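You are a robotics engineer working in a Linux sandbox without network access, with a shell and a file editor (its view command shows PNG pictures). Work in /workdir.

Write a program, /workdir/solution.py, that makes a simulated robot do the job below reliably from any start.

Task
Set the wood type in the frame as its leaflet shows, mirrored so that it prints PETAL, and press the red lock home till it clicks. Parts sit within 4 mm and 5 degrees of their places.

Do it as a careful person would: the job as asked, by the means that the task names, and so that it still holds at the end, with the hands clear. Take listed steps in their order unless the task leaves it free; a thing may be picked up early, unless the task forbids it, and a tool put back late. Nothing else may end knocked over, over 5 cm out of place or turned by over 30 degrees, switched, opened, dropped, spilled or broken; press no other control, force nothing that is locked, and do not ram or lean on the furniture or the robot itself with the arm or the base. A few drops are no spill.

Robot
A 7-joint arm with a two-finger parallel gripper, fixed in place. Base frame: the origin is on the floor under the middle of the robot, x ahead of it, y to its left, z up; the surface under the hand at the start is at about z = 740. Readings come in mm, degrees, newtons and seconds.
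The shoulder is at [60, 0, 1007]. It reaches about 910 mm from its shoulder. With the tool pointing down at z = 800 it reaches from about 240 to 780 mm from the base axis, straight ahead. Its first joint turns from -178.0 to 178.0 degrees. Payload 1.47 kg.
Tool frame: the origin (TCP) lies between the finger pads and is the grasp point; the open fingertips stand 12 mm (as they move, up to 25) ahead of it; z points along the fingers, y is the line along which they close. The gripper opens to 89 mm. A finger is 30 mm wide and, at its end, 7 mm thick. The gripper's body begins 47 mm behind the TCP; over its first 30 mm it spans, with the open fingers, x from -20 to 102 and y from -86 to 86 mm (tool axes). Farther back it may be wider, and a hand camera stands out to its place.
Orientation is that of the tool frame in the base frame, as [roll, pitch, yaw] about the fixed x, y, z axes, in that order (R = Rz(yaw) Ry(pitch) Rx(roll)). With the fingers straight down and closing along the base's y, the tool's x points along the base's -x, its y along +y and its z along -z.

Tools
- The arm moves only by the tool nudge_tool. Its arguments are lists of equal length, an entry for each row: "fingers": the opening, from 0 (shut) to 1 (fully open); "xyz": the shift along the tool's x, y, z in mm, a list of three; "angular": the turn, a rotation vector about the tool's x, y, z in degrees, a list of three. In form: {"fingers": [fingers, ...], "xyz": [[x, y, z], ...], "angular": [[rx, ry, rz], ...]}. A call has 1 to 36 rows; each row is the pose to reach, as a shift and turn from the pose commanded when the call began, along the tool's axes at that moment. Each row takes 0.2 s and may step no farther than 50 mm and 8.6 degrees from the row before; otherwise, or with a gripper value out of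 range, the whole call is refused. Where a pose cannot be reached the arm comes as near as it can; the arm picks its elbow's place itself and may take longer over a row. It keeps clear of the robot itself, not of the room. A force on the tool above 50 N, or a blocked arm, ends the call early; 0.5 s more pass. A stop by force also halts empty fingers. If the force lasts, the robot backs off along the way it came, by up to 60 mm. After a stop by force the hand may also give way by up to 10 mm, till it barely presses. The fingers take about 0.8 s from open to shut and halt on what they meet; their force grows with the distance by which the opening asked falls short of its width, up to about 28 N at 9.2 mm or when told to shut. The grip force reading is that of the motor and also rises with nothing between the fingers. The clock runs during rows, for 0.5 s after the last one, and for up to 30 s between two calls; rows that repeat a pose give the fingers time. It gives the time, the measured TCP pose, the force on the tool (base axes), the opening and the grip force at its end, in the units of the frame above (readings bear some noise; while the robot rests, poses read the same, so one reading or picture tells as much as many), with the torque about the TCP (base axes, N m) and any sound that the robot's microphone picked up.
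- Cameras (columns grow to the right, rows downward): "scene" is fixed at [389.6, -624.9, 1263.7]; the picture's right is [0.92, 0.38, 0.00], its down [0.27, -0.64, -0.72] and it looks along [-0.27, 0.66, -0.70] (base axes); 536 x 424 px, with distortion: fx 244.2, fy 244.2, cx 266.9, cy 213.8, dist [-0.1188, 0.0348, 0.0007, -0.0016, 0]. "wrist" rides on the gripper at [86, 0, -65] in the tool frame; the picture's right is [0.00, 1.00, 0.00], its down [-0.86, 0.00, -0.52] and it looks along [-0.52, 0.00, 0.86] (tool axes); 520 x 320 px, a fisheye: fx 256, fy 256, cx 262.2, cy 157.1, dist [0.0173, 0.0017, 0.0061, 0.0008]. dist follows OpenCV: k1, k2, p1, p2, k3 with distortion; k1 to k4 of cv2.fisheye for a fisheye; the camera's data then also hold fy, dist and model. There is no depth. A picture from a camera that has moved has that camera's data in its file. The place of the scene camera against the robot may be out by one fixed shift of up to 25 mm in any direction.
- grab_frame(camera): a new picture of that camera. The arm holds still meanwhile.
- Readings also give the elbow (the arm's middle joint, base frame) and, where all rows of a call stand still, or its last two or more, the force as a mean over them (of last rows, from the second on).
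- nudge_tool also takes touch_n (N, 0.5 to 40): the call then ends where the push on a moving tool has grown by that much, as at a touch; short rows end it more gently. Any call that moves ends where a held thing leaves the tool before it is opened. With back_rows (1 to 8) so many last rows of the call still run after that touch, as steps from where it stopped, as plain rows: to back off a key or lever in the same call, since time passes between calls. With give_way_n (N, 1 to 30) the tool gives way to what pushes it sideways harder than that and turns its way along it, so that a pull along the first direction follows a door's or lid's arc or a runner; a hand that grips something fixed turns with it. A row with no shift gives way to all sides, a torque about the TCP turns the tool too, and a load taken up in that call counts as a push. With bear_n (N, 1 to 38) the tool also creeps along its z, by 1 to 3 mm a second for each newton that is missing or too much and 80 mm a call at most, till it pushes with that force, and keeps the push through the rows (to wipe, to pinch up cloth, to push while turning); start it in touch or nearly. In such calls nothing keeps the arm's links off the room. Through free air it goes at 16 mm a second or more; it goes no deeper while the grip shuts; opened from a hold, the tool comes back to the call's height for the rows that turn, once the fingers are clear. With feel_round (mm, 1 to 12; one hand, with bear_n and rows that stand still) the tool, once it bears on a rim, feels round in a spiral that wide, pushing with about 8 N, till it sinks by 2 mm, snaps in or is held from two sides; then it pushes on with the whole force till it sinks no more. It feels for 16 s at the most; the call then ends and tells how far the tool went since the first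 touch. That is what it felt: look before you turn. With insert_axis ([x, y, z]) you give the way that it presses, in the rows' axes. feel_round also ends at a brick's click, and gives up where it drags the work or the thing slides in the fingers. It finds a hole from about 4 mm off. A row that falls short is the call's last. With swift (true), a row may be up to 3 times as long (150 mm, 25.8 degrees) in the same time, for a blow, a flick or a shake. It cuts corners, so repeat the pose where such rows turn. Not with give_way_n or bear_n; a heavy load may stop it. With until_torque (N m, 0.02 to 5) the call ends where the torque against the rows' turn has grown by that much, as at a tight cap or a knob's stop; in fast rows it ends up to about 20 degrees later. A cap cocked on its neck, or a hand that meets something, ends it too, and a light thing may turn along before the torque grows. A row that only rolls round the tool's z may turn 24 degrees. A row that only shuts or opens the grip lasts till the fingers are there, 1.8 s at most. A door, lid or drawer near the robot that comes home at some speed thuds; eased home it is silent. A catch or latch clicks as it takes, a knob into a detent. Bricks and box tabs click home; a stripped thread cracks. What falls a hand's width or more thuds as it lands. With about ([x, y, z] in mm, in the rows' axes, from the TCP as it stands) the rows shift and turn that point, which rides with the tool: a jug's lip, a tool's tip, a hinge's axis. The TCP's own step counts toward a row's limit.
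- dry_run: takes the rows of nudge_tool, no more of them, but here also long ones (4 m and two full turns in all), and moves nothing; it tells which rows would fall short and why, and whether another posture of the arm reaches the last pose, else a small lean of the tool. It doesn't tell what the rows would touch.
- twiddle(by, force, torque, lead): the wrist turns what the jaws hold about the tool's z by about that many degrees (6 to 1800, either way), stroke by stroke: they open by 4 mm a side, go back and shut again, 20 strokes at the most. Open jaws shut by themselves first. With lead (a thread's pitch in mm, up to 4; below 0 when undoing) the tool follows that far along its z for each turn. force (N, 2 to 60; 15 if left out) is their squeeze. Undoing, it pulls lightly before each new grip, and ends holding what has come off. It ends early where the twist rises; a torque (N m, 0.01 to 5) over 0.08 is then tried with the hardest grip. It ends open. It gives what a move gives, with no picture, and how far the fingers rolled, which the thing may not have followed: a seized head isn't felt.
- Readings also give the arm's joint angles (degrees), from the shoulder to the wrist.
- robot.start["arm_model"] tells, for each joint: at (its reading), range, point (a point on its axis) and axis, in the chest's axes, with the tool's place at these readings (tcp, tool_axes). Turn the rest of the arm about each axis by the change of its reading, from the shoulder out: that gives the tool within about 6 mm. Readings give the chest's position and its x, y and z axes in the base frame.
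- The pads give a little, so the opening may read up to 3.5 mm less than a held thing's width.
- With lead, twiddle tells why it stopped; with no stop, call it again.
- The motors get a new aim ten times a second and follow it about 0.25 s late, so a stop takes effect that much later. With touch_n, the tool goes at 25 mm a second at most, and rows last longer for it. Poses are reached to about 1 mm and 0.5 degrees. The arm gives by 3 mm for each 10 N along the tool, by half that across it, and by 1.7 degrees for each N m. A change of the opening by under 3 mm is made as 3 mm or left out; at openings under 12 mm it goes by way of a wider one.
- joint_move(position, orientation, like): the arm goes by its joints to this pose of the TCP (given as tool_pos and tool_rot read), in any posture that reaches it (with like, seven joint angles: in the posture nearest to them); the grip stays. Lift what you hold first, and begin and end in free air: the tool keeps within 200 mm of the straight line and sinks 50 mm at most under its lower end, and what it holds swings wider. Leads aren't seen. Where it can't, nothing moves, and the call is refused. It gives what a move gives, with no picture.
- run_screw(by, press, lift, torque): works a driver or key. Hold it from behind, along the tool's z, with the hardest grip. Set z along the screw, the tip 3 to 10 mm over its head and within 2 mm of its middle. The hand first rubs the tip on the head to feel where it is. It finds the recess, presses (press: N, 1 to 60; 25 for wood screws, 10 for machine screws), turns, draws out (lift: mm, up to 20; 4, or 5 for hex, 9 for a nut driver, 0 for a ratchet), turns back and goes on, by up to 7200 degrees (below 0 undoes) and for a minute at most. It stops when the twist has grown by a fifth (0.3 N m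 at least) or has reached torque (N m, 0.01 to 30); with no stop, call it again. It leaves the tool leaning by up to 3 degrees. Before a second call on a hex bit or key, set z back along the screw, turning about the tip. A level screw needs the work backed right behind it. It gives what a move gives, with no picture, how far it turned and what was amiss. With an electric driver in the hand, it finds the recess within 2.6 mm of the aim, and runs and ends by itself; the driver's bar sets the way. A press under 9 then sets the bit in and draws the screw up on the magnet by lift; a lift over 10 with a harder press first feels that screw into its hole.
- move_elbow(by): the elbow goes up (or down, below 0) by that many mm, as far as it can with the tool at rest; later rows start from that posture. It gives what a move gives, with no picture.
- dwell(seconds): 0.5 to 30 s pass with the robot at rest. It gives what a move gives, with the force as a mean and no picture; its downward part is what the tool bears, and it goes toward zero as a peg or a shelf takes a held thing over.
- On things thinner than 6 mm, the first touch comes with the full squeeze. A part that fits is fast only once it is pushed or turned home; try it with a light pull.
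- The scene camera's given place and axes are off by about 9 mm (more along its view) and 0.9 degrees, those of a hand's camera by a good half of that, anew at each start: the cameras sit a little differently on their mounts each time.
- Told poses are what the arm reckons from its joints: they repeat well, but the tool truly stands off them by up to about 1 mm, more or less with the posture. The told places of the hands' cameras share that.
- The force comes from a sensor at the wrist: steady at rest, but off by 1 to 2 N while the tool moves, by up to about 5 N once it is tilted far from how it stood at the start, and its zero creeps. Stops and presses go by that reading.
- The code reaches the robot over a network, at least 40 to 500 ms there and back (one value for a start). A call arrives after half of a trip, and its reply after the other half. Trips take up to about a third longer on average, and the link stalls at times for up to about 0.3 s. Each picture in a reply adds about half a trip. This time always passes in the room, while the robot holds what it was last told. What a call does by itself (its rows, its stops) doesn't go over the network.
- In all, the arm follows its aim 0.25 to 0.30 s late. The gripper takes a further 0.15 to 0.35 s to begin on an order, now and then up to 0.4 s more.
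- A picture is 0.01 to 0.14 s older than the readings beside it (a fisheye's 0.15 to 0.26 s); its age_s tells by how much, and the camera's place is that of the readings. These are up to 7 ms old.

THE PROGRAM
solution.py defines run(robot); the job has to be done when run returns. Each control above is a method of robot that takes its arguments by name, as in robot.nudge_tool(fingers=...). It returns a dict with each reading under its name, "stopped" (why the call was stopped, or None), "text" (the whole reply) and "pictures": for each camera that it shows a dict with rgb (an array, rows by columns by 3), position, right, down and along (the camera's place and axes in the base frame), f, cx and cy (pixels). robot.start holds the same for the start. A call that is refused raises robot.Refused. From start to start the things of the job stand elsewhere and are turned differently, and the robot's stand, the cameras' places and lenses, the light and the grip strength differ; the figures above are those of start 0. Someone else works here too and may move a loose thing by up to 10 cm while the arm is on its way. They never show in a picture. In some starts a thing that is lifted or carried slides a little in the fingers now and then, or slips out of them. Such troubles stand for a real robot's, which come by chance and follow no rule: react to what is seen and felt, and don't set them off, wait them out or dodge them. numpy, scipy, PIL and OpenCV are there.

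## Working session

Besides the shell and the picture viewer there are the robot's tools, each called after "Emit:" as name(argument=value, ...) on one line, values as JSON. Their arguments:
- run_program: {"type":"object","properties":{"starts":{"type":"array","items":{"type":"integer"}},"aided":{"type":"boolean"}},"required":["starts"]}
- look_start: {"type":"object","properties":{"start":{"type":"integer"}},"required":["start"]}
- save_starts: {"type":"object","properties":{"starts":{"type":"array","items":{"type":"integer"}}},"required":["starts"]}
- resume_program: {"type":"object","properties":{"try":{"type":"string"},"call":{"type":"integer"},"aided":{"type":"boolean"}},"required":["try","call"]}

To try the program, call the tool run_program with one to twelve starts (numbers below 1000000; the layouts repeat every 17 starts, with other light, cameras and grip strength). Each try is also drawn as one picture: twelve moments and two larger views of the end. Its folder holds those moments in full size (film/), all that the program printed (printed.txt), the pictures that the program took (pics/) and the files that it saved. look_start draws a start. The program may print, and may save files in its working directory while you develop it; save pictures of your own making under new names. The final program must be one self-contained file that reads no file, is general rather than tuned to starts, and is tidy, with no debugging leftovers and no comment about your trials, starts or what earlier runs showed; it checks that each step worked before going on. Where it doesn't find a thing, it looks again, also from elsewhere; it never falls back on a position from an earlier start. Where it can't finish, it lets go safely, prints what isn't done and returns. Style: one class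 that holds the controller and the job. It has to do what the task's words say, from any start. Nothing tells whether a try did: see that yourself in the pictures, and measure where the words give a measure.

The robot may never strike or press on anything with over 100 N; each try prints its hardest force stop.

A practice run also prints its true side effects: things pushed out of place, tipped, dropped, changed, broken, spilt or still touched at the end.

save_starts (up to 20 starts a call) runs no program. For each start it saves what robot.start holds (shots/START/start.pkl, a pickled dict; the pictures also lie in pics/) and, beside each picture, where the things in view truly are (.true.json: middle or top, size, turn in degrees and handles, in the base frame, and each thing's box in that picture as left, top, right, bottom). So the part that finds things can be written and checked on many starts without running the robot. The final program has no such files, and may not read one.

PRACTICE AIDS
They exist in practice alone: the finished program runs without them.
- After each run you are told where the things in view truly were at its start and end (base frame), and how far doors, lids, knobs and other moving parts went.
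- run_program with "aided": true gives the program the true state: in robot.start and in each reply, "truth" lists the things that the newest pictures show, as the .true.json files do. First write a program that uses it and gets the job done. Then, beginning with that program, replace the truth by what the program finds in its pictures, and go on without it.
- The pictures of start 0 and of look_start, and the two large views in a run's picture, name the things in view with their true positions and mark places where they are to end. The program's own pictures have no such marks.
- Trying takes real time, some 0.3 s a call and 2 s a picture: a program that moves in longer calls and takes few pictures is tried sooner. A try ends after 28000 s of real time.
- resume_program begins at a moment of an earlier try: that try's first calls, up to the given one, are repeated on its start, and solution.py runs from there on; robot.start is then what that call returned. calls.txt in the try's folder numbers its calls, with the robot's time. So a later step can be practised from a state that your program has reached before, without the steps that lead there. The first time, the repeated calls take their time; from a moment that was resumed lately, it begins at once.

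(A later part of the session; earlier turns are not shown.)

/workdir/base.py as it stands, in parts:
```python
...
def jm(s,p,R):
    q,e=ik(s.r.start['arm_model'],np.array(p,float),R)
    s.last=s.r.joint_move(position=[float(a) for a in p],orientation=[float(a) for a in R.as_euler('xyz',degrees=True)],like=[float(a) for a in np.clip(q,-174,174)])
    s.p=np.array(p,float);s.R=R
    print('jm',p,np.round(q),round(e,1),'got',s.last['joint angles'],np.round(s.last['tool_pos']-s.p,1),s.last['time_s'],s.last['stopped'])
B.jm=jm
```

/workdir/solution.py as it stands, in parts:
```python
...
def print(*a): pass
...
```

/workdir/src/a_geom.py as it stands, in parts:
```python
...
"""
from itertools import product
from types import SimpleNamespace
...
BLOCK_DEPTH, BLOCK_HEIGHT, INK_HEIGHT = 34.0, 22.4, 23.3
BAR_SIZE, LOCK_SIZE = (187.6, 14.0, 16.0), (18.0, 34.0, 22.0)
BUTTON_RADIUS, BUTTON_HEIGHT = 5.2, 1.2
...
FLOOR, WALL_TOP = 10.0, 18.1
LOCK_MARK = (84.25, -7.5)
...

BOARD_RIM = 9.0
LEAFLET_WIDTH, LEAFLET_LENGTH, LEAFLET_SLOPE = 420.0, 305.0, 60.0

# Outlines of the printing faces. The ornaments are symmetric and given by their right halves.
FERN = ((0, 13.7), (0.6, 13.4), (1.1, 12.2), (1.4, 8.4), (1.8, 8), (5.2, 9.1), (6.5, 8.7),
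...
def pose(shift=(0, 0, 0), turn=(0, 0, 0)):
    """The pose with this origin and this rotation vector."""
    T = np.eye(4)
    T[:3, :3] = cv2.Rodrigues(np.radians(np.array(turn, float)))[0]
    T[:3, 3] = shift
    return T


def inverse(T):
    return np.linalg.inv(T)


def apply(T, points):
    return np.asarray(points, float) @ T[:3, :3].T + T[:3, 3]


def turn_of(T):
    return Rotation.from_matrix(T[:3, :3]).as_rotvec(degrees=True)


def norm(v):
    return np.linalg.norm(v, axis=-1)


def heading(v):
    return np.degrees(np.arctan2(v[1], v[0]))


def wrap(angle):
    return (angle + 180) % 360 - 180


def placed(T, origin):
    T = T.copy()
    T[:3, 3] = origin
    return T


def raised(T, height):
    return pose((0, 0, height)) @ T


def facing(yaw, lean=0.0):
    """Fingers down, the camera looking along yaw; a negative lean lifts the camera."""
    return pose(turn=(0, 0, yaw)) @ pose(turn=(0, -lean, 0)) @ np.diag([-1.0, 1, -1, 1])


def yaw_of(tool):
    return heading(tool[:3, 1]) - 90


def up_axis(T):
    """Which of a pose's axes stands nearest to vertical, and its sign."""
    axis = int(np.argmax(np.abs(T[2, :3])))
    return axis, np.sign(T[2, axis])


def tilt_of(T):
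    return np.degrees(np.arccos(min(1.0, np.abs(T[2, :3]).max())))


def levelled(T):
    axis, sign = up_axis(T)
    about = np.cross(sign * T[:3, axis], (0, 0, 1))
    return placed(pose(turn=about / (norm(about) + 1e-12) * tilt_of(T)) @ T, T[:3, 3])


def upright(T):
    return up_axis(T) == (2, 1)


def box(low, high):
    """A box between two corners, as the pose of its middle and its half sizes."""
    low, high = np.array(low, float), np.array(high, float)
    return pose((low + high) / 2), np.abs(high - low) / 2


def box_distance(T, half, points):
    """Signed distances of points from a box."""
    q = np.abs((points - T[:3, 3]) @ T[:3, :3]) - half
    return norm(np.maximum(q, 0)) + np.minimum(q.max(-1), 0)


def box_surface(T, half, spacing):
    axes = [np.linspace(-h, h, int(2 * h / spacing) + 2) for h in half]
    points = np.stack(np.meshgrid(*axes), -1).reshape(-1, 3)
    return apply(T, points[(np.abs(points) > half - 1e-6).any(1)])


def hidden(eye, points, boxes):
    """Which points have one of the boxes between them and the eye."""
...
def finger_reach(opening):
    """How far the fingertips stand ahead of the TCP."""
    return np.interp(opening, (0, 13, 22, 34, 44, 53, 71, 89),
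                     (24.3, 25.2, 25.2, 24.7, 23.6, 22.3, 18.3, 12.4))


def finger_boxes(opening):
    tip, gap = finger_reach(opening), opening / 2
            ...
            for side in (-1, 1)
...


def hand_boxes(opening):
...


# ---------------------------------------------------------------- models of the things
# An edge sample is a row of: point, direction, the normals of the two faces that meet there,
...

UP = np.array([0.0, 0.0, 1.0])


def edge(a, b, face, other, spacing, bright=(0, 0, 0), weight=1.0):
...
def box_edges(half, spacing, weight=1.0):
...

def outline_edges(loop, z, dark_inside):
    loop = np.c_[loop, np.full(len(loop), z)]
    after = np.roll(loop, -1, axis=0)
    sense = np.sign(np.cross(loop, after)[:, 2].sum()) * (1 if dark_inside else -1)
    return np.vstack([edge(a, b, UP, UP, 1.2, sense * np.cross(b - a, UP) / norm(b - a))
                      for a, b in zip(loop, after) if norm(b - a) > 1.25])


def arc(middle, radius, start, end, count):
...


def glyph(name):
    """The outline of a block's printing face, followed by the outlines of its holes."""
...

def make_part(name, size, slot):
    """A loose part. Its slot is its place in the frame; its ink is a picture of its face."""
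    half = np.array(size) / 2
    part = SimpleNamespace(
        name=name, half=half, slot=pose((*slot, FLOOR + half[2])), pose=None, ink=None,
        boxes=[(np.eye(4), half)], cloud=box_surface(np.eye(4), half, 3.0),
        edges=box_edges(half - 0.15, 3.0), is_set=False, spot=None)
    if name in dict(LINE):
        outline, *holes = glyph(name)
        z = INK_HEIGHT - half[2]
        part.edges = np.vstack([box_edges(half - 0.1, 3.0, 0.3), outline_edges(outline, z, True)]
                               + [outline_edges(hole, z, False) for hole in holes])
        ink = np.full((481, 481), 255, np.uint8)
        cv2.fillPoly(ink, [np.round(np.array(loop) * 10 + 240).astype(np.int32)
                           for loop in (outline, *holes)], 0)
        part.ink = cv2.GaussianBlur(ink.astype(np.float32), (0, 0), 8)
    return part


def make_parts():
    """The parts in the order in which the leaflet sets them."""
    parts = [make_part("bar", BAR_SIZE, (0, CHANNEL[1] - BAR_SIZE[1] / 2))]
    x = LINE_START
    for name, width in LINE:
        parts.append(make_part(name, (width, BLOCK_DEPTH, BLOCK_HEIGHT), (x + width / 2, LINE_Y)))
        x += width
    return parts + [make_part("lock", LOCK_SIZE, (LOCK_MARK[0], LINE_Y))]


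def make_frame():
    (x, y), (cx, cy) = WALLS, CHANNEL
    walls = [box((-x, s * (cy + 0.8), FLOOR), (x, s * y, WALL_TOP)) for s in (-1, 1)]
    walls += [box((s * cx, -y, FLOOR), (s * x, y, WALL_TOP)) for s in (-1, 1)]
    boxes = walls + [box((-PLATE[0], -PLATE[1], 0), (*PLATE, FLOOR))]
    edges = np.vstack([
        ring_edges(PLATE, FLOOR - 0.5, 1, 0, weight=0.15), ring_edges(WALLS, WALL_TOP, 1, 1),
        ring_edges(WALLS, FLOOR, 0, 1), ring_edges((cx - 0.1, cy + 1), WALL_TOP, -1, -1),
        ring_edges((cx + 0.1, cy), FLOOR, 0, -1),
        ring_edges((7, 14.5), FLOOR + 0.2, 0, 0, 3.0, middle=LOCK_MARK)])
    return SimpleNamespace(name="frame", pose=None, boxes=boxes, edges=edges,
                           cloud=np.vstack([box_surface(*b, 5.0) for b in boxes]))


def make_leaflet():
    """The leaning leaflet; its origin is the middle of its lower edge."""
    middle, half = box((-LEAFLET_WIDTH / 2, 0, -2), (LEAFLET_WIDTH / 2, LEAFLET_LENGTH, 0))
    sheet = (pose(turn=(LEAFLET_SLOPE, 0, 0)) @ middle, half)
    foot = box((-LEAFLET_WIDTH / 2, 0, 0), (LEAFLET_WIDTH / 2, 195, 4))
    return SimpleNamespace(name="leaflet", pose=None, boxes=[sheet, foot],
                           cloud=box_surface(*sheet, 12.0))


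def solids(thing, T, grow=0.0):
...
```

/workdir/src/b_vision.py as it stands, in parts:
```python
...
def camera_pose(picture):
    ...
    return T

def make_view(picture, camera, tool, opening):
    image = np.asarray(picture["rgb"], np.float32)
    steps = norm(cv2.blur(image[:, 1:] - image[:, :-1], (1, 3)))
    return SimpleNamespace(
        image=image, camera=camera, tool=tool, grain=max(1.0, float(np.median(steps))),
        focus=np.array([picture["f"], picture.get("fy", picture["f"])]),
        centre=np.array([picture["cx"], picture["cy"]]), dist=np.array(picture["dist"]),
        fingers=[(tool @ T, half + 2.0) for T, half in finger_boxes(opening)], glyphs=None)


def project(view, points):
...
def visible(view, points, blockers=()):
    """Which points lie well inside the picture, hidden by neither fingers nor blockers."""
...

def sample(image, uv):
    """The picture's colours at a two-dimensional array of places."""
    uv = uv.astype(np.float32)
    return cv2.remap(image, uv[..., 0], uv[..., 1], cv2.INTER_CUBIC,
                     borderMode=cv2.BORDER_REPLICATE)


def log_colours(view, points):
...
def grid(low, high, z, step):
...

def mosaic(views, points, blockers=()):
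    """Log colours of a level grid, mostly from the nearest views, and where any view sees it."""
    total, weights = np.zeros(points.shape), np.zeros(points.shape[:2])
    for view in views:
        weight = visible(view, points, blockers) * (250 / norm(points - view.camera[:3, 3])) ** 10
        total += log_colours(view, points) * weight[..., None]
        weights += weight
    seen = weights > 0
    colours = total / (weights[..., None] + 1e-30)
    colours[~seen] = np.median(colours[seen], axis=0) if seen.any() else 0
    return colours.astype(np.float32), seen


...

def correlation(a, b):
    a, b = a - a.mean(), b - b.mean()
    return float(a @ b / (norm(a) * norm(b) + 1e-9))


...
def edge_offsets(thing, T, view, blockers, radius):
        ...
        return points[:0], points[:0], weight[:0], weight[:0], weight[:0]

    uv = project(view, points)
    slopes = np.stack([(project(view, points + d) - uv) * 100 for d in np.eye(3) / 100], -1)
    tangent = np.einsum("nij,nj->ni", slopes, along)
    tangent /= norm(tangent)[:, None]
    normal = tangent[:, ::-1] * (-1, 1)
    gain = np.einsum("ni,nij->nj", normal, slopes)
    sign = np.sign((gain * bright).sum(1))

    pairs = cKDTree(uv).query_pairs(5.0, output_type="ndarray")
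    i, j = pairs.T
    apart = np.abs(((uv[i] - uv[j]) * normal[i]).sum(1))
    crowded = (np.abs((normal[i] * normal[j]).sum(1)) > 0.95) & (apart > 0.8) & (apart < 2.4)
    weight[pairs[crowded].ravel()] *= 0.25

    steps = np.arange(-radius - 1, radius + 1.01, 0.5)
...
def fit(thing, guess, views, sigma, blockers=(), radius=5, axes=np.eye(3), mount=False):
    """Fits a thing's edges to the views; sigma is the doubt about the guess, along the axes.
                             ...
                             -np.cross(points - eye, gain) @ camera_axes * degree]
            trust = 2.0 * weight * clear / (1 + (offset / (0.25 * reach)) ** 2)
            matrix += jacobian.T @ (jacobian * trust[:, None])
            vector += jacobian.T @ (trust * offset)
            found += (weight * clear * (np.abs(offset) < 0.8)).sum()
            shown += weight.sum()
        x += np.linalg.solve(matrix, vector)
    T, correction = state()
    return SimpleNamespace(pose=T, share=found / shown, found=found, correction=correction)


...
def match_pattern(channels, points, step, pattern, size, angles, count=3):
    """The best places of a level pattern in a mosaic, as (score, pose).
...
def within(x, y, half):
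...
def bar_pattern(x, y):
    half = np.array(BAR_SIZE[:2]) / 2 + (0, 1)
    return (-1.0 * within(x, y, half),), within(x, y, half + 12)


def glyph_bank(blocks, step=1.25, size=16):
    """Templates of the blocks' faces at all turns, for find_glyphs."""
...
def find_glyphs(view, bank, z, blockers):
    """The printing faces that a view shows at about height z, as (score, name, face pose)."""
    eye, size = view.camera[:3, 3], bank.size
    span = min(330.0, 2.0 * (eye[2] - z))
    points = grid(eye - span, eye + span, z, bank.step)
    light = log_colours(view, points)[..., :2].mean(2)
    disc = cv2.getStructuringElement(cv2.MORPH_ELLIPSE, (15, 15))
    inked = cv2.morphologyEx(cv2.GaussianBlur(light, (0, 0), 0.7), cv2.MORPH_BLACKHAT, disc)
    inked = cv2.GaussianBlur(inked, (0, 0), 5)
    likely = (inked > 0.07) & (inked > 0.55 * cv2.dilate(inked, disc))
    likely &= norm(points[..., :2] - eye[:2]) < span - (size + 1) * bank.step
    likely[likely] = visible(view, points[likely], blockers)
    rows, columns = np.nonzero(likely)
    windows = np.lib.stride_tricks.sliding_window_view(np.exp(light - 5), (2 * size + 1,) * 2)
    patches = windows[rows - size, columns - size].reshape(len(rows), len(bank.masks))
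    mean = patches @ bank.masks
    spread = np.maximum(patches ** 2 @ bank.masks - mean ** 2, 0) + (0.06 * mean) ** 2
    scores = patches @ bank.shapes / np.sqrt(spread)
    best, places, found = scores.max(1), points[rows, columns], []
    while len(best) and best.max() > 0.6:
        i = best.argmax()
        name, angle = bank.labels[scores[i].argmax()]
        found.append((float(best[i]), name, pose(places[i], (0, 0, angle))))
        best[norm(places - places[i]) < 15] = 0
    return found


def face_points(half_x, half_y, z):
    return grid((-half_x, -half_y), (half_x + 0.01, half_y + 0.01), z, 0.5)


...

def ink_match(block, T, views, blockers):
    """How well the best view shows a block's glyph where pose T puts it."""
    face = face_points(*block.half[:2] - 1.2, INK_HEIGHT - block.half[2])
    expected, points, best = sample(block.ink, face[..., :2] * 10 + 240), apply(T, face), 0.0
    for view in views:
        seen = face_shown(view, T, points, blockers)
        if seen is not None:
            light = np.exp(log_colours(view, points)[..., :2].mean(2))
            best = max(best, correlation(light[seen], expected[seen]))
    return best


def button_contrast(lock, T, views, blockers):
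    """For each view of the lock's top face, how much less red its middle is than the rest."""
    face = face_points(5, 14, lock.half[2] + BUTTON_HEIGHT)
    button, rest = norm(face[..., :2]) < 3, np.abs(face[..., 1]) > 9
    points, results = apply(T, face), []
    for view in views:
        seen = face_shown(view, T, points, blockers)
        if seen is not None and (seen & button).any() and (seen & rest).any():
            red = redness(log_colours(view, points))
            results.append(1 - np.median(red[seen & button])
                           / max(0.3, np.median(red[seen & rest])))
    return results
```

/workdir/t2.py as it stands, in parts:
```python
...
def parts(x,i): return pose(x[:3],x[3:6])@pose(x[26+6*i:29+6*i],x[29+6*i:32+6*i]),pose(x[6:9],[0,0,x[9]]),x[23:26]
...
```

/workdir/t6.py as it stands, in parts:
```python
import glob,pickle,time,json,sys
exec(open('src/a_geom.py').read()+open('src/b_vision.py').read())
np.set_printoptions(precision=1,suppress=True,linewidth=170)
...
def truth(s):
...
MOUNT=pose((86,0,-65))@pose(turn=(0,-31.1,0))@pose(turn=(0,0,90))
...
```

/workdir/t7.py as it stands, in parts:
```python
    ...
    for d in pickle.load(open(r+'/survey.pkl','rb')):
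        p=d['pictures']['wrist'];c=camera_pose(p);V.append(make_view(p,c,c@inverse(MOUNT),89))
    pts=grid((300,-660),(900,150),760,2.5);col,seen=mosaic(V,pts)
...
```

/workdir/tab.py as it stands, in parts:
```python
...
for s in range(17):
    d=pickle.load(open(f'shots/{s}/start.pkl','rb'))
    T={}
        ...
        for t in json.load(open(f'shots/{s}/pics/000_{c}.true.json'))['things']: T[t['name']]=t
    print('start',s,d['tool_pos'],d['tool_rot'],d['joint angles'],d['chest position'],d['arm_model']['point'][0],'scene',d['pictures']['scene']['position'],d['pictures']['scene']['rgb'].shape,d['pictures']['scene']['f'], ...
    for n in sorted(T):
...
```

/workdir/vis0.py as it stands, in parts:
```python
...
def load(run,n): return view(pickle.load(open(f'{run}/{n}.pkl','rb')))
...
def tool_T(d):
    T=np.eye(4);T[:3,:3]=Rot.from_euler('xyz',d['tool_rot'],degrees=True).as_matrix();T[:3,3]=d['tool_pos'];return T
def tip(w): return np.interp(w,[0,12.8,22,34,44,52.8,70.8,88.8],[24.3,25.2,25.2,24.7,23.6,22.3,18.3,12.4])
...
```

View /workdir/pics/m.png

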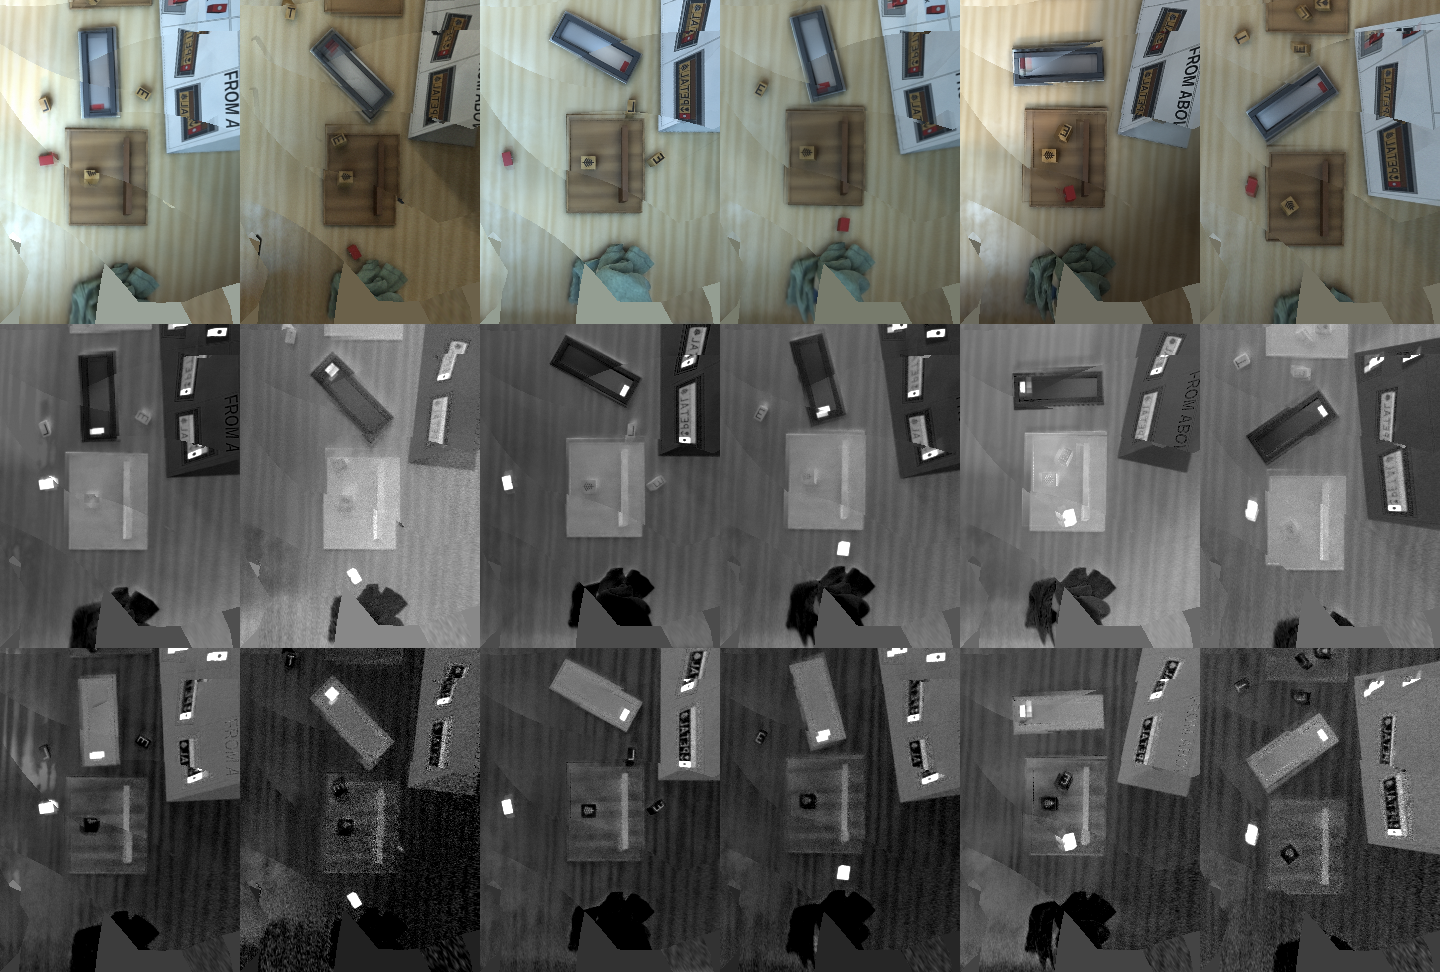

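```bash
cd /workdir && python3 - <<'E'
import pickle,numpy as np
d=pickle.load(open('shots/3/start.pkl','rb'))
for k,v in d.items():
    if k=='pictures':
        for c,p in v.items(): print(c,{a:(b if a!='rgb' else b.shape) for a,b in p.items()})
    else: print(k,repr(v)[:1500])
for s in range(17):
    d=pickle.load(open(f'shots/{s}/start.pkl','rb'));print(s,d['tool_pos'],d['tool_rot'],d['joint angles'],d['chest position'])
E
ls runs/006_start0 runs/006_start0/pics | head -40; df -h . | tail -1; cat runs/006_start0/calls.txt | head -5
```

```text
stopped None
text 'time_s: 0.0\ntool_pos: [399.1, 171.7, 993.5]\ntool_rot: [-179.9, 0.0, -180.0]\ncontact_force: [0.0, 0.0, 0.0]\nft_torque: [0.0, 0.0, 0.0]\ngripper_width: 88.8\ngrip_force: 0.0\njoint angles: [68.6, -23.2, -36.6, 130.6, -14.6, 69.1, -140.4]\nelbow: [61.1, -83.0, 1292.9]\nchest position: [0.2, 0.0, 1006.9]\nchest axes: [[1.0, 0.0, 0.0], [0.0, 1.0, 0.0], [0.0, 0.0, 1.0]]'
time_s 0.0
tool_pos [399.1, 171.7, 993.5]
tool_rot [-179.9, 0.0, -180.0]
contact_force [0.0, 0.0, 0.0]
ft_torque [0.0, 0.0, 0.0]
gripper_width 88.8
grip_force 0.0
joint angles [68.6, -23.2, -36.6, 130.6, -14.6, 69.1, -140.4]
elbow [61.1, -83.0, 1292.9]
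chest position [0.2, 0.0, 1006.9]
chest axes [[1.0, 0.0, 0.0], [0.0, 1.0, 0.0], [0.0, 0.0, 1.0]]
scene {'position': array([  78.5, -629.5, 1276.1]), 'right': array([ 0.5839, -0.8118,  0.    ]), 'down': array([-0.299 , -0.215 , -0.9297]), 'along': array([ 0.7548,  0.5429, -0.3682]), 'f': 256.3, 'cx': 266.9, 'cy': 213.8, 'fy': 256.3, 'dist': array([-0.1188,  0.0348,  0.0007, -0.0016,  0.    ]), 'model': 'radial', 'age_s': 0.034, 'rgb': (424, 536, 3)}
wrist {'position': array([ 312.9,  170.8, 1057.8]), 'right': array([-8.0e-04,  1.0e+00, -1.1e-03]), 'down': array([0.8558, 0.0013, 0.5174]), 'along': array([ 5.174e-01, -5.000e-04, -8.558e-01]), 'f': 256.0, 'cx': 262.2, 'cy': 157.1, 'fy': 256.0, 'dist': array([0.0173, 0.0017, 0.0061, 0.0008]), 'model': 'fisheye', 'age_s': 0.219, 'rgb': (320, 520, 3)}
arm_model {'at': [68.6, -23.17, -36.55, 130.59, -14.6, 69.05, -140.35], 'range': [[-175.0, 175.0], [-116.0, 118.0], [-175.0, 175.0], [-3.0, 181.0], [-175.0, 175.0], [-95.0, 178.0], [-175.0, 175.0]], 'point': [[60.0, 0.0, 0.0], [60.0, 0.0, 0.0], [17.9, -107.4, 269.4], [61.2, -82.7, 286.0], [340.6, 123.5, 233.3], [340.6, 123.5, 233.3], [399.1, 171.8, 136.3]], 'axis': [[0.0, 0.0, 1.0], [-0.9311, 0.3649, 0.0], [-0.1436, -0.3664, 0.9193], [-0.5482, 0.8029, 0.2344], [0.7191, 0.5955, -0.3581], [-0.6381, 0.7699, -0.001], [0.0001, -0.0012, -1.0]], 'slides': [False, False, False, False, False, False, False], 'tcp': [399.1, 171.7, -13.5], 'tool_axes': [[-1.0, 0.0, -0.0001], [0.0, 1.0, -0.0012], [0.0001, -0.0012, -1.0]]}
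0 [351.6, 267.8, 1000.6] [180.0, 0.0, 180.0] [42.1, -15.3, 0.4, 127.3, 0.1, 68.1, -137.6] [0.1, 0.0, 1006.9]
1 [386.4, 141.1, 1066.2] [-180.0, 0.0, 180.0] [73.8, -32.6, -37.9, 123.1, -19.5, 84.0, -137.4] [-0.2, 0.0, 1007.1]
2 [451.9, 99.7, 1043.5] [-180.0, 0.0, -180.0] [94.7, -39.9, -60.0, 117.2, -33.8, 86.2, -135.8] [0.0, -0.0, 1006.9]
3 [399.1, 171.7, 993.5] [-179.9, 0.0, -180.0] [68.6, -23.2, -36.6, 130.6, -14.6, 69.1, -140.4] [0.2, 0.0, 1006.9]
4 [435.5, -308.5, 1012.2] [-179.9, 0.0, -179.9] [-45.0, 1.7, 5.7, 107.6, -0.2, 70.7, 140.7] [0.1, 0.2, 1007.0]
5 [462.2, -267.6, 998.4] [-180.0, 0.0, 180.0] [-32.1, 1.4, -1.5, 110.0, 0.0, 68.5, 146.3] [0.0, 0.1, 1007.0]
6 [459.8, 52.6, 1019.0] [180.0, 0.0, -180.0] [90.8, -44.6, -62.3, 120.5, -38.6, 85.4, -139.1] [-0.1, 0.0, 1007.2]
7 [414.7, 336.6, 1017.0] [180.0, 0.0, -180.0] [41.8, 2.1, 1.7, 106.2, -0.1, 71.6, -136.5] [0.0, 0.0, 1007.1]
8 [374.2, 380.2, 1068.0] [-180.0, 0.1, -179.9] [49.5, 2.7, 1.0, 97.1, -0.2, 80.1, -129.6] [-0.0, -0.0, 1006.9]
9 [372.3, -122.4, 1078.7] [-180.0, 0.0, -180.0] [-93.0, -48.9, 45.3, 122.4, 32.6, 95.5, 124.1] [-0.1, -0.0, 1007.2]
10 [375.7, 152.8, 1041.7] [180.0, -0.1, 179.9] [61.1, -29.1, -28.1, 128.3, -13.5, 78.1, -141.0] [0.0, 0.0, 1007.1]
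11 [377.5, 104.8, 1075.4] [180.0, 0.0, -179.9] [67.4, -36.7, -35.0, 124.6, -20.1, 87.0, -140.9] [0.0, -0.0, 1007.1]
12 [454.0, -198.1, 1018.8] [-179.9, 0.1, -179.8] [-44.5, -7.5, 16.8, 116.3, 2.2, 70.8, 151.3] [0.0, 0.1, 1007.1]
13 [424.1, -275.7, 1047.5] [-180.0, -0.1, -179.9] [-39.6, -4.4, 2.4, 108.6, 0.1, 75.9, 142.7] [-0.1, 0.0, 1007.2]
14 [462.8, -5.2, 992.9] [-180.0, 0.0, -179.9] [84.7, 63.2, -116.5, 122.0, 53.4, 95.7, 134.3] [-0.0, -0.0, 1007.0]
15 [415.1, -334.1, 1041.5] [180.0, 0.0, 180.0] [-40.7, 1.6, -2.6, 102.9, 0.1, 75.6, 136.7] [0.0, -0.1, 1007.0]
16 [453.0, -95.3, 997.0] [179.9, -0.1, -179.9] [-100.9, -50.4, 64.7, 122.6, 44.3, 86.3, 128.7] [-0.0, -0.1, 1007.0]
runs/006_start0:
calls.txt
film
film.png
pics
printed.txt
solution.py
survey.pkl

runs/006_start0/pics:
000_scene.json
000_scene.png
000_wrist.json
000_wrist.png
003_wrist.json
003_wrist.png
006_wrist.json
006_wrist.png
008_wrist.json
008_wrist.png
011_wrist.json
011_wrist.png
013_wrist.json
013_wrist.png
016_wrist.json
016_wrist.png
018_wrist.json
018_wrist.png
020_wrist.json
020_wrist.png
023_wrist.json
023_wrist.png
025_wrist.json
025_wrist.png
027_wrist.json
027_wrist.png
/dev/vda        252G  1.7G   80G   3% /
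1 2.7 s joint_move
2 5.0 s nudge_tool
3 5.0 s grab_frame
4 7.4 s nudge_tool
5 7.5 s grab_frame
```

```bash
cd /workdir && python3 - <<'E'
import re
a=open('src/a_geom.py').read()
a=a.replace('''BOARD_RIM = 9.0
''','''BOARD_RIM = 9.0
''')
old=a[a.index('def make_part(name'):a.index('def make_parts')]
new='''def make_part(name, size, slot):
    """A loose part.

    Its slot is its place in the frame, its tint the mix of log colours in which it stands out,
    its flips the half turns that leave it looking the same, and its ink a picture of its face.
    """
    half = np.array(size) / 2
    part = SimpleNamespace(
        name=name, half=half, slot=pose((*slot, FLOOR + half[2])), pose=None, ink=None,
        boxes=[(np.eye(4), half)], cloud=box_surface(np.eye(4), half, 3.0), margin=1.0,
        edges=box_edges(half - 0.15, 3.0), tint=REDNESS, flips=HALF_TURNS, is_set=False, spot=None)
    if name == "lock":
        button = arc((0, 0), BUTTON_RADIUS, 0, 330, 12)
        part.edges = np.vstack([part.edges, outline_edges(button, half[2] + BUTTON_HEIGHT / 2, 0)])
        part.flips = HALF_TURNS[:2]
    elif name != "bar":
        outline, *holes = glyph(name)
        z = INK_HEIGHT - half[2]
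        part.edges = np.vstack([box_edges(half - 0.1, 3.0, 0.5), outline_edges(outline, z, 1)]
                               + [outline_edges(hole, z, -1) for hole in holes])
        ink = np.full((481, 481), 255, np.uint8)
        cv2.fillPoly(ink, [np.round(np.array(loop) * 10 + 240).astype(np.int32)
                           for loop in (outline, *holes)], 0)
        part.ink = cv2.GaussianBlur(ink.astype(np.float32), (0, 0), 8)
        part.tint, part.flips = WOOD_TINT, HALF_TURNS[:1]
    return part


'''
a=a.replace(old,new)
a=a.replace('''def outline_edges(loop, z, dark_inside):
    loop''','''def outline_edges(loop, z, bright):
    """A level loop. The sign bright points outward (1), inward (-1) or nowhere."""
    loop''').replace("* (1 if dark_inside else -1)","* bright")
a=a.replace('''# Outlines of the printing''','''# Mixes of the logarithms of red, green and blue.
BRIGHTNESS, YELLOWNESS = np.float32([1, 1, 1]) / 3, np.float32([0.5, 0.5, -1])
REDNESS, WARMTH = np.float32([1, -2, 1]), np.float32([1, -1, 0])
WOOD_TINT = np.float32([-0.5, 1.5, -1])

# Outlines of the printing''')
a=a.replace('''UP = np.array([0.0, 0.0, 1.0])
''','''UP = np.array([0.0, 0.0, 1.0])
HALF_TURNS = [pose(turn=turn) for turn in ((0, 0, 0), (0, 0, 180), (180, 0, 0), (0, 180, 0))]
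''')
a=a.replace('''name="frame", pose=None, boxes=boxes, edges=edges,''','''name="frame", pose=None, boxes=boxes, edges=edges, margin=0.5,''')
a=a.replace('''name="leaflet", pose=None, boxes=[sheet, foot],''','''name="leaflet", pose=None, boxes=[sheet, foot], margin=12.0,''')
open('src/a_geom.py','w').write(a)

b=open('src/b_vision.py').read()
old=b[b.index('def mosaic('):b.index('def correlation')]
new='''def mosaic(views, points, blockers=(), nearness=10):
    """Log colours of a level grid, mostly from the nearest views, and where any view sees it."""
    total, weights = np.zeros(points.shape), np.zeros(points.shape[:2])
    for view in views:
        weight = (250 / norm(points - view.camera[:3, 3])) ** nearness
        weight *= visible(view, points, blockers)
        total += log_colours(view, points) * weight[..., None]
        weights += weight
    seen = weights > 0
    colours = total / (weights[..., None] + 1e-30)
    colours[~seen] = np.median(colours[seen], axis=0) if seen.any() else 0
    return colours.astype(np.float32), seen


def disc(diameter):
    return cv2.getStructuringElement(cv2.MORPH_ELLIPSE, (diameter, diameter))


def blurred(image, sigma):
    return cv2.GaussianBlur(image, (0, 0), sigma)


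'''
b=b.replace(old,new)
old=b[b.index('    disc = cv2.getStructuringElement(cv2.MORPH_ELLIPSE, (15, 15))'):b.index('    likely &= norm')]
b=b.replace(old,'''    inked = blurred(cv2.morphologyEx(blurred(light, 0.7), cv2.MORPH_BLACKHAT, disc(15)), 5)
    likely = (inked > 0.07) & (inked > 0.55 * cv2.dilate(inked, disc(15)))
''')
b=b.replace('''    return SimpleNamespace(pose=T, share=found / shown, found=found, correction=correction)''','''    return SimpleNamespace(pose=T, share=found / shown, found=found, correction=correction,
                           evidence=found - 0.5 * (shown - found))''')
b=b[:b.index('def face_points')]+'''def ink_match(block, T, views, blockers):
    """How well the best view shows a block's glyph where pose T puts it; None if none faces it."""
    face = grid(1.2 - block.half, block.half - 1.2, INK_HEIGHT - block.half[2], 0.5)
    expected, points, matches = sample(block.ink, face[..., :2] * 10 + 240), apply(T, face), []
    for view in views:
        sight, seen = view.camera[:3, 3] - points.mean((0, 1)), visible(view, points, blockers)
        if sight @ T[:3, 2] > 0.25 * norm(sight) and seen.mean() > 0.5:
            light = np.exp(log_colours(view, points)[..., :2].mean(2))
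            matches.append(correlation(light[seen], expected[seen]))
    return max(matches, default=None)


def find_patches(views, tint, low, high, table, blockers, count=8):
    """The middles of block-sized patches of a tint, as (strength, point), the clearest first."""
    layers = []
    for height in (9, 16, 23, 30):
        points = grid(low, high, table + height, 2.5)
        value = blurred(mosaic(views, points, blockers, 3)[0] @ tint, 1)
        layers.append((blurred(cv2.morphologyEx(value, cv2.MORPH_TOPHAT, disc(19)), 2.5), points))
    strength, points = (np.array(layer) for layer in zip(*layers))
    found = []
    for _ in range(count):
        at = np.unravel_index(strength.argmax(), strength.shape)
        found.append((float(strength[at]), points[at]))
        strength[norm(points - points[at]) < 28] = 0
    return found


def box_poses(part, middle, views):
    """The poses, level and tilted, in which a part about a point best fills its patch of tint."""
    probes = 0.9 * part.half * [p for p in product((-1, 0, 1), repeat=3) if np.abs(p).sum() > 1]
    tints = [(view, blurred(np.log(view.image + 8) @ part.tint, 2.5))
             for view in views if visible(view, middle[None])[0]]
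    tilts = [pose(turn=apply(pose(turn=(0, 0, way)), (tilt, 0, 0)))
             for tilt in (18, 36) for way in range(0, 360, 45)]
    poses = []
    for side, leans in product(((0, 0, 0), (90, 0, 0), (0, 90, 0)), ([np.eye(4)], tilts)):
        options = [pose(middle, (0, 0, yaw)) @ lean @ pose(turn=side)
                   for yaw in np.arange(0, 180, 10) for lean in leans]
        points = np.array([apply(T, probes) for T in options])
        filled = sum(sample(tint, project(view, points)).mean(1) for view, tint in tints)
        poses.append(options[np.argmax(filled)])
    return poses
'''
open('src/b_vision.py','w').write(b)
E
cat > t8.py <<'E'
exec(open('t6.py').read().split("for r in sorted")[0])
for r in sorted(glob.glob('runs/00[67]_start*'),key=lambda s:int(s.split('start')[1])):
    s=int(r.split('start')[1]);tr=truth(s);V=[];t0=time.time()
    for d in pickle.load(open(r+'/survey.pkl','rb')):
        p=d['pictures']['wrist'];c=camera_pose(p);V.append(make_view(p,c,c@inverse(MOUNT),89))
    pts=grid((300,-560),(980,560),742,4);col,seen=mosaic(V,pts)
    L=match_pattern([col@YELLOWNESS],pts,4,leaflet_pattern,260,np.arange(-130,-49,2.))
    F=pose([*tr['frame']['centre'][:2],740],(0,0,tr['frame']['yaw']))
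    e=lambda n,T:(np.r_[T[:2,3]-tr[n]['centre'][:2],(heading(T[:3,0])-tr[n]['yaw']+90)%180-90])
    bl=solids(leaf,L[0][1],5)
    pts=grid((250,-600),(900,600),755,3);col,seen=mosaic(V,pts,bl)
    pat=lambda x,y:((1.0*within(x,y,(94,9)),)*2,within(x,y,(106,21)))
    B=match_pattern([col@REDNESS,col@WARMTH],pts,3,pat,111,np.arange(0,180,3.))
    t1=time.time()
    P=find_patches(V,REDNESS,(250,-600),(900,600),740,bl,4)
    W=find_patches(V,WOOD_TINT,(250,-600),(900,600),740,bl,10)
    nm=lambda p:min((norm(p[:2]-tr[n]['centre'][:2]),n) for n in tr if n!='leaflet')
    f=lambda P:' '.join('%.2f:%s'%(a,(nm(p)[1]+'/%.0f'%nm(p)[0]) if nm(p)[0]<90 else '%d,%d'%tuple(p[:2])) for a,p in P)
    print(s,'bar %.2f %.2f %.2f'%tuple(b[0] for b in B),e('bar',B[0][1]),'| lock',f(P),'%.1fs'%(time.time()-t1));print('    ',f(W))
E
python3 t8.py
```

```text
0 bar 0.52 0.47 0.44 [9. 4. 3.] | lock 0.74:lock/1 0.50:frame/85 0.21:lock/26 0.14:lock/24 5.0s
     0.17:fern/9 0.12:T/13 0.10:A/17 0.10:L/14 0.10:tulip/6 0.10:897,-215 0.09:E/6 0.08:537,-562 0.08:527,-540 0.08:537,-600
1 bar 0.56 0.50 0.45 [ 7. -1.  0.] | lock 0.95:lock/4 0.50:frame/89 0.40:lock/24 0.35:lock/28 4.6s
     0.13:E/4 0.11:E/21 0.10:fern/14 0.10:770,-150 0.10:T/30 0.09:E/30 0.09:A/20 0.09:L/26 0.08:T/11 0.08:A/8
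2 bar 0.41 0.37 0.36 [-11.   1.  -3.] | lock 0.89:lock/9 0.74:lock/28 0.46:frame/86 0.15:frame/83 4.6s
     0.11:897,-190 0.11:fern/17 0.11:265,-600 0.11:337,-447 0.09:L/12 0.09:T/9 0.09:E/2 0.09:310,-600 0.09:E/29 0.08:750,-190
3 bar 0.57 0.47 0.45 [-2.  2.  0.] | lock 0.68:lock/4 0.53:frame/85 0.44:lock/15 0.29:frame/90 4.5s
     0.15:T/2 0.10:A/8 0.10:fern/10 0.09:L/11 0.09:E/9 0.09:E/88 0.08:T/31 0.08:fern/20 0.07:T/22 0.07:L/20
4 bar 0.49 0.43 0.41 [10. -8.  0.] | lock 0.56:lock/3 0.47:655,62 0.27:lock/39 0.27:lock/26 4.7s
     0.14:897,457 0.10:T/19 0.10:tulip/22 0.09:fern/8 0.09:L/9 0.09:L/34 0.08:A/17 0.07:fern/24 0.07:335,-447 0.07:tulip/4
5 bar 0.57 0.47 0.47 [3. 1. 0.] | lock 0.87:lock/2 0.69:lock/27 0.51:frame/85 0.42:lock/25 4.7s
     0.16:fern/21 0.15:E/8 0.12:fern/10 0.12:897,-172 0.12:E/24 0.11:T/12 0.10:A/17 0.10:E/27 0.10:tulip/7 0.09:732,-190
6 bar 0.49 0.40 0.39 [ 6. -2.  0.] | lock 0.97:lock/5 0.66:lock/22 0.64:757,-65 0.38:frame/79 4.6s
     0.18:250,437 0.15:335,-445 0.13:897,35 0.13:fern/7 0.13:897,75 0.13:897,-2 0.12:897,-32 0.12:A/13 0.12:340,-470 0.11:fern/24
7 bar 0.41 0.35 0.32 [-13.   9.  -3.] | lock 0.72:lock/3 0.54:lock/20 0.45:frame/86 0.19:645,-185 4.4s
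     0.14:fern/19 0.12:fern/34 0.10:A/19 0.09:lock/7 0.08:P/10 0.08:L/12 0.08:E/13 0.08:fern/7 0.08:T/19 0.07:frame/88
8 bar 0.58 0.48 0.45 [4. 4. 2.] | lock 1.04:lock/6 0.69:lock/20 0.60:frame/81 0.23:lock/33 4.6s
     0.15:250,435 0.14:T/8 0.10:E/4 0.10:A/18 0.10:A/15 0.09:tulip/9 0.09:fern/16 0.09:L/11 0.09:835,-195 0.08:E/22
9 bar 0.52 0.46 0.44 [3. 5. 0.] | lock 0.90:lock/5 0.51:frame/83 0.32:lock/24 0.24:lock/29 4.5s
     0.16:fern/5 0.12:L/12 0.12:E/8 0.11:A/0 0.10:fern/20 0.10:T/4 0.09:T/28 0.08:tulip/6 0.08:530,-575 0.08:P/7
10 bar 0.49 0.43 0.41 [5. 5. 0.] | lock 0.88:lock/8 0.51:677,-77 0.45:lock/29 0.45:lock/30 4.7s
     0.14:T/26 0.13:250,432 0.12:L/8 0.11:645,-600 0.10:fern/13 0.10:P/14 0.09:tulip/16 0.09:E/12 0.09:fern/16 0.09:835,-182
11 bar 0.54 0.45 0.43 [-5. -3. -2.] | lock 0.89:lock/2 0.80:lock/18 0.46:frame/89 0.22:625,-140 4.7s
     0.13:250,440 0.11:fern/22 0.09:P/22 0.09:E/20 0.08:L/9 0.08:tulip/14 0.08:L/35 0.08:L/42 0.08:A/12 0.07:fern/20
29 bar 0.52 0.46 0.44 [ 3. -1.  0.] | lock 0.86:lock/3 0.66:lock/17 0.46:frame/84 0.43:lock/21 4.7s
     0.17:T/13 0.14:E/6 0.14:fern/5 0.13:E/19 0.13:fern/21 0.13:897,-165 0.11:L/17 0.11:542,-505 0.10:722,-175 0.10:545,-532
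30 bar 0.45 0.42 0.36 [ 0. -1.  0.] | lock 0.95:lock/1 0.54:lock/19 0.53:frame/85 0.20:620,-75 4.8s
     0.15:fern/21 0.14:715,-137 0.12:E/9 0.11:672,-72 0.10:A/9 0.10:T/11 0.09:fern/8 0.09:E/20 0.09:675,-47 0.09:L/19
31 bar 0.49 0.44 0.41 [3. 2. 0.] | lock 0.66:lock/4 0.46:frame/85 0.45:lock/15 0.19:lock/26 4.9s
     0.17:E/4 0.14:fern/11 0.14:L/7 0.11:E/22 0.10:P/10 0.10:L/23 0.10:665,80 0.10:710,-132 0.10:fern/28 0.09:tulip/12
32 bar 0.51 0.45 0.44 [ -3. -10.   0.] | lock 0.49:lock/9 0.49:frame/90 0.32:lock/11 0.27:lock/27 4.7s
     0.16:E/9 0.12:E/29 0.11:L/4 0.10:fern/14 0.10:A/16 0.09:tulip/12 0.08:897,597 0.08:T/17 0.08:fern/15 0.08:frame/83
33 bar 0.52 0.44 0.43 [ 3. -3.  0.] | lock 0.81:lock/2 0.51:frame/86 0.32:lock/25 0.24:lock/26 4.7s
     0.12:P/12 0.11:T/8 0.11:E/14 0.10:L/11 0.10:fern/9 0.09:A/17 0.08:tulip/6 0.08:fern/20 0.08:L/14 0.07:fern/20
```

```bash
cd /workdir && python3 - <<'E'
a=open('src/a_geom.py').read()
a=a.replace('''def box(low, high):''','''def blend(a, b, share):
    return placed(a @ pose(turn=share * turn_of(inverse(a) @ b)),
                  a[:3, 3] + share * (b[:3, 3] - a[:3, 3]))


def apart(a, b):
    """The distance and the angle between two poses."""
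    return norm(b[:3, 3] - a[:3, 3]), norm(turn_of(inverse(a) @ b))


def box(low, high):''')
a=a.replace('''def box_surface(T''','''def lowest(boxes):
    return min(T[2, 3] - np.abs(T[2, :3]) @ half for T, half in boxes)


def box_surface(T''')
a=a.replace('''# ---------------------------------------------------------------- models of the things''','''def stances(part, T):
    """A part's four frames whose z points up, each with the part's half sizes along its axes."""
    for turn in Rotation.create_group("O").as_matrix().round():
        stance = np.eye(4)
        stance[:3, :3] = turn
        half = np.abs(turn.T) @ part.half
        if upright(T @ stance) and half[1] < 20:
            yield stance, half


def make_grip(stance, half, lean, along, up, corner=0.0):
    """Fingers closing along a stance's y, with a point of their tips at (along, 0, up)."""
    width = 2 * half[1]
    tool = stance @ pose((along, 0, up)) @ facing(0, lean) @ pose((-corner, 0, -finger_reach(width)))
    return SimpleNamespace(tool=tool, width=width, stance=stance, goal=None)


def setting_grips(part, T):
    """Shallow grips that clear the bar and the left neighbour once the part is in its slot."""
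    for stance, half in stances(part, T):
        if stance[2, 2] == 1 and stance[1, 1]:
            if part.name == "bar":
                yield make_grip(stance, half, 0, -20, 10.0 - half[2])
            else:
                yield make_grip(stance, half, 0, stance[0, 0] * (16.5 - half[0]), 17.0 - half[2])


def moving_grips(part, T):
    """Grips for carrying a part elsewhere, the handiest first."""
    options = []
    for stance, half in stances(part, T):
        offsets = (0, -25, 25, -50, 50, -75, 75) if half[0] > 50 else (0, -5, 5, -11, 11)
        for lean, along, depth in product((0, -15, 15, -30, -42), offsets, (11, 8, 5)):
            cost = abs(lean) / 5 + 12 * abs(along) / half[0] - depth
            options.append((cost, make_grip(stance, half, lean, along, half[2] - depth,
                                            np.clip(lean / 35, -1, 1) * 15)))
    return [grip for _, grip in sorted(options, key=lambda option: option[0])]


def rolling_grips(part, T):
    """Grips, each with the turn of the hand that tips the part's top face upward."""
    for stance, half in stances(part, T):
        if part.name == "bar":
            for side in (-60, 60):
                yield make_grip(stance, half, 0, 0, half[2] - 6), pose(turn=(side, 0, 0))
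        elif stance[2, 0] == -1 or stance[2, 2] == -1:
            up = max(8.5 - half[2], half[2] - 13)
            yield make_grip(stance, half, 25, min(0, half[0] - 15.8), up), pose(turn=(0, 90, 0))


# ---------------------------------------------------------------- models of the things''')
open('src/a_geom.py','w').write(a)
b=open('src/b_vision.py').read()
b=b.replace('''    half = np.array(BAR_SIZE[:2]) / 2 + (0, 1)
    return (-1.0 * within(x, y, half),), within(x, y, half + 12)''','''    half = np.array(BAR_SIZE[:2]) / 2 + (0, 2)
    return (1.0 * within(x, y, half),) * 2, within(x, y, half + 12)''')
b=b.replace("for height in (9, 16, 23, 30):","for height in (9, 16, 23, 32, 43):").replace("strength[norm(points - points[at]) < 28] = 0","strength[norm((points - points[at])[..., :2]) < 26] = 0")
b=b.replace('''def make_view(''','''def tool_pose(reading):
    turn = Rotation.from_euler("xyz", reading["tool_rot"], degrees=True)
    return pose(reading["tool_pos"], turn.as_rotvec(degrees=True))


def make_view(''')
b=b.replace("for half in finger_boxes(opening)], glyphs=None)","").replace("for T, half in finger_boxes(opening)], glyphs=None)","for T, half in finger_boxes(opening)], glyphs={})")
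b=b.replace('''def sample(image''','''def nearest_views(views, T, blockers=(), count=4):
    """The nearest views that show the origin of a pose."""
    showing = [view for view in views if visible(view, T[None, :3, 3], blockers)[0]]
    return sorted(showing, key=lambda view: apart(view.camera, T)[0])[:count]


def sample(image''')
b=b.replace('''    tints = [(view, blurred(np.log(view.image + 8) @ part.tint, 2.5))
             for view in views if visible(view, middle[None])[0]]''','''    tints = [(view, blurred(np.log(view.image + 8) @ part.tint, 2.5))
             for view in nearest_views(views, pose(middle))]''')
open('src/b_vision.py','w').write(b)
E
cat > src/c_job.py <<'E'
# ---------------------------------------------------------------- the controller

OPEN = 88.0
TRAVEL_HEIGHT, VIEW_HEIGHT, SURVEY_HEIGHT = 48.0, 90.0, 175.0
APPROACH = pose((0, 0, -26))
AREA = ((230, -640), (920, 640))
BEARINGS = (45, 135, 225, 315)
# Rings of views round the shoulder: radius, the camera's bearing and the azimuths.
SURVEY = ((380, 270, (32, 6, -20, -46, -72)), (610, 90, (-37, -20, -3, 14, 31, 48)))
SECOND_SURVEY = ((610, 270, (54, 37, 20, 3, -14, -31)), (380, 90, (-40, -14, 12, 38, 64)))


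class TypeSetter:
    """Drives the arm, keeps track of where things are, and does the job."""

    def __init__(self, robot):
        start = robot.start
        self.robot, self.reading, self.aim = robot, start, tool_pose(start)
        self.arm = {key: np.array(value) for key, value in start["arm_model"].items()}
        self.chest = pose(start["chest position"])
        self.shoulder = apply(self.chest, self.arm["point"][0])
        self.mount = inverse(self.aim) @ camera_pose(start["pictures"]["wrist"])
        self.correction, self.table = np.eye(4), 740.0
        self.opening, self.held, self.grip = OPEN, None, None
        self.parts, self.frame, self.leaflet = make_parts(), make_frame(), make_leaflet()
        self.clutter = SimpleNamespace(pose=None, boxes=[], cloud=None, margin=5.0)
        self.bank = glyph_bank([part for part in self.parts if part.ink is not None])
        self.spots, self.clicked = [], False

    # ------------------------------------------------------------ what the arm can reach

    def forward(self, joints):
        """The tool's pose at these joint angles, and each joint's point and axis."""
        T, points, axes = self.chest, [], []
        for point, axis, turn in zip(self.arm["point"], self.arm["axis"], joints - self.arm["at"]):
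            points.append(apply(T, point))
            axes.append(T[:3, :3] @ axis)
            joint = pose(turn=axis * turn)
            T = T @ placed(joint, point - apply(joint, point))
        tool = pose(self.arm["tcp"])
        tool[:3, :3] = self.arm["tool_axes"].T
        return T @ tool, np.array(points), np.array(axes)

    def azimuth(self, point):
        return heading(point - self.shoulder)

    def joints_for(self, tool):
        """The elbow-up posture that reaches a pose with room to spare, or None."""
        azimuth = self.azimuth(tool[:3, 3])
        joints = np.array([azimuth, 20, 0, 90, 0, 70, wrap(azimuth - yaw_of(tool) + 180)])
        for _ in range(25):
            T, points, axes = self.forward(joints)
            twist = cv2.Rodrigues(tool[:3, :3] @ T[:3, :3].T)[0].ravel()
            error = np.r_[tool[:3, 3] - T[:3, 3], 200 * twist]
            if norm(error) < 1:
                joints[6] = wrap(joints[6])
                low, high = self.arm["range"].T
                inside = (joints > low + 7).all() and (joints < high - 7).all()
                return joints if inside and 42 < joints[3] < 160 and joints[5] > 15 else None
            slopes = np.vstack([np.cross(axes, T[:3, 3] - points).T, 200 * axes.T])
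            slopes[:, 2] = 0
            change = slopes.T @ np.linalg.solve(slopes @ slopes.T + 100 * np.eye(6), error)
            joints += np.clip(np.degrees(change), -20, 20)
        return None

    def things(self, *skip):
        """The things whose places are known, but for those to skip and the one in the hand."""
        return [thing for thing in (*self.parts, self.frame, self.leaflet, self.clutter)
                if thing.pose is not None
                and not any(thing is other for other in (*skip, self.held))]

    def blockers(self, *skip):
        return [solid for thing in self.things(*skip) for solid in solids(thing, thing.pose)]

    def hand(self, tool, opening=None):
        """The boxes that the hand fills at a pose: empty at an opening, or else as it is now."""
        if opening is None and self.held:
            load = solids(self.held, tool @ inverse(self.grip.tool))
            return self.hand(tool, self.grip.width) + load
        return [(tool @ T, half) for T, half in hand_boxes(opening or self.opening)]

    def clearance(self, boxes, things):
        """How far some boxes keep from the things, beyond the things' margins."""
        room = 50.0
        for thing in things:
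            cloud = apply(thing.pose, thing.cloud)
            low, high = cloud.min(0), cloud.max(0)
            for T, half in boxes:
                if norm(np.clip(T[:3, 3], low, high) - T[:3, 3]) < norm(half) + 30:
                    room = min(room, box_distance(T, half, cloud).min() - thing.margin)
        return room

    def lifted(self, tool):
        return raised(tool, max(0.0, self.table + TRAVEL_HEIGHT - lowest(self.hand(tool))))

    # ------------------------------------------------------------ moving

    def note(self, reading, goal):
        """Takes in a reply. Returns whether the tool got to its goal undisturbed."""
        self.reading, tool = reading, tool_pose(reading)
        distance, angle = apart(tool, goal)
        arrived = not reading["stopped"] and distance < 4 and angle < 2
        self.aim = blend(goal, tool, 0.3) if arrived else tool
        self.clicked |= "click" in reading["text"]
        if not arrived: dbg("  stop", reading["stopped"], round(distance, 1), round(angle, 1), reading["contact_force"], reading["gripper_width"])  #DBG
        if self.held and reading["gripper_width"] < self.grip.width - 5:
            dbg("LOST", self.held.name, tool[:3, 3], reading["text"])  #DBG
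            self.held.pose, self.held.spot = tool @ inverse(self.grip.tool), None
            self.held.pose[2, 3] = self.table + self.held.half[2]
            self.held = None
            return False
        return arrived

    def send(self, path, **options):
        rows = [inverse(self.aim) @ T for T in path]
        fingers = float(np.clip((self.opening + 1.1) / 90, 0, 1)) if self.opening else 0.0
        return self.note(self.robot.nudge_tool(
            fingers=[fingers] * len(rows), xyz=[T[:3, 3].tolist() for T in rows],
            angular=[turn_of(T).tolist() for T in rows], **options), path[-1])

    def move(self, *goals, step=38.0, **options):
        """Goes through the goals in straight lines and comes to rest. False if it was stopped."""
        path = []
        for start, goal in zip((self.aim, *goals), goals):
            distance, angle = apart(start, goal)
            count = int(max(distance / step, angle / 7.8)) + 1
            path += [blend(start, goal, (i + 1) / count) for i in range(count)]
        path += path[-1:] * 2
        while path:
            count = 1
            while count < min(36, len(path)) and apart(self.aim, path[count])[1] < 165:
                count += 1
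            if not self.send(path[:count], **options):
                return False
            path = path[count:]
        return True

    def creep(self, *goals, step=2.0):
        """Moves slowly, and stops at a touch."""
        return self.move(*goals, step=step, touch_n=4.0)

    def set_opening(self, opening):
        self.opening = opening
        return self.send([self.aim] * 3)

    def reset_posture(self, tool):
        angles = Rotation.from_matrix(tool[:3, :3]).as_euler("xyz", degrees=True)
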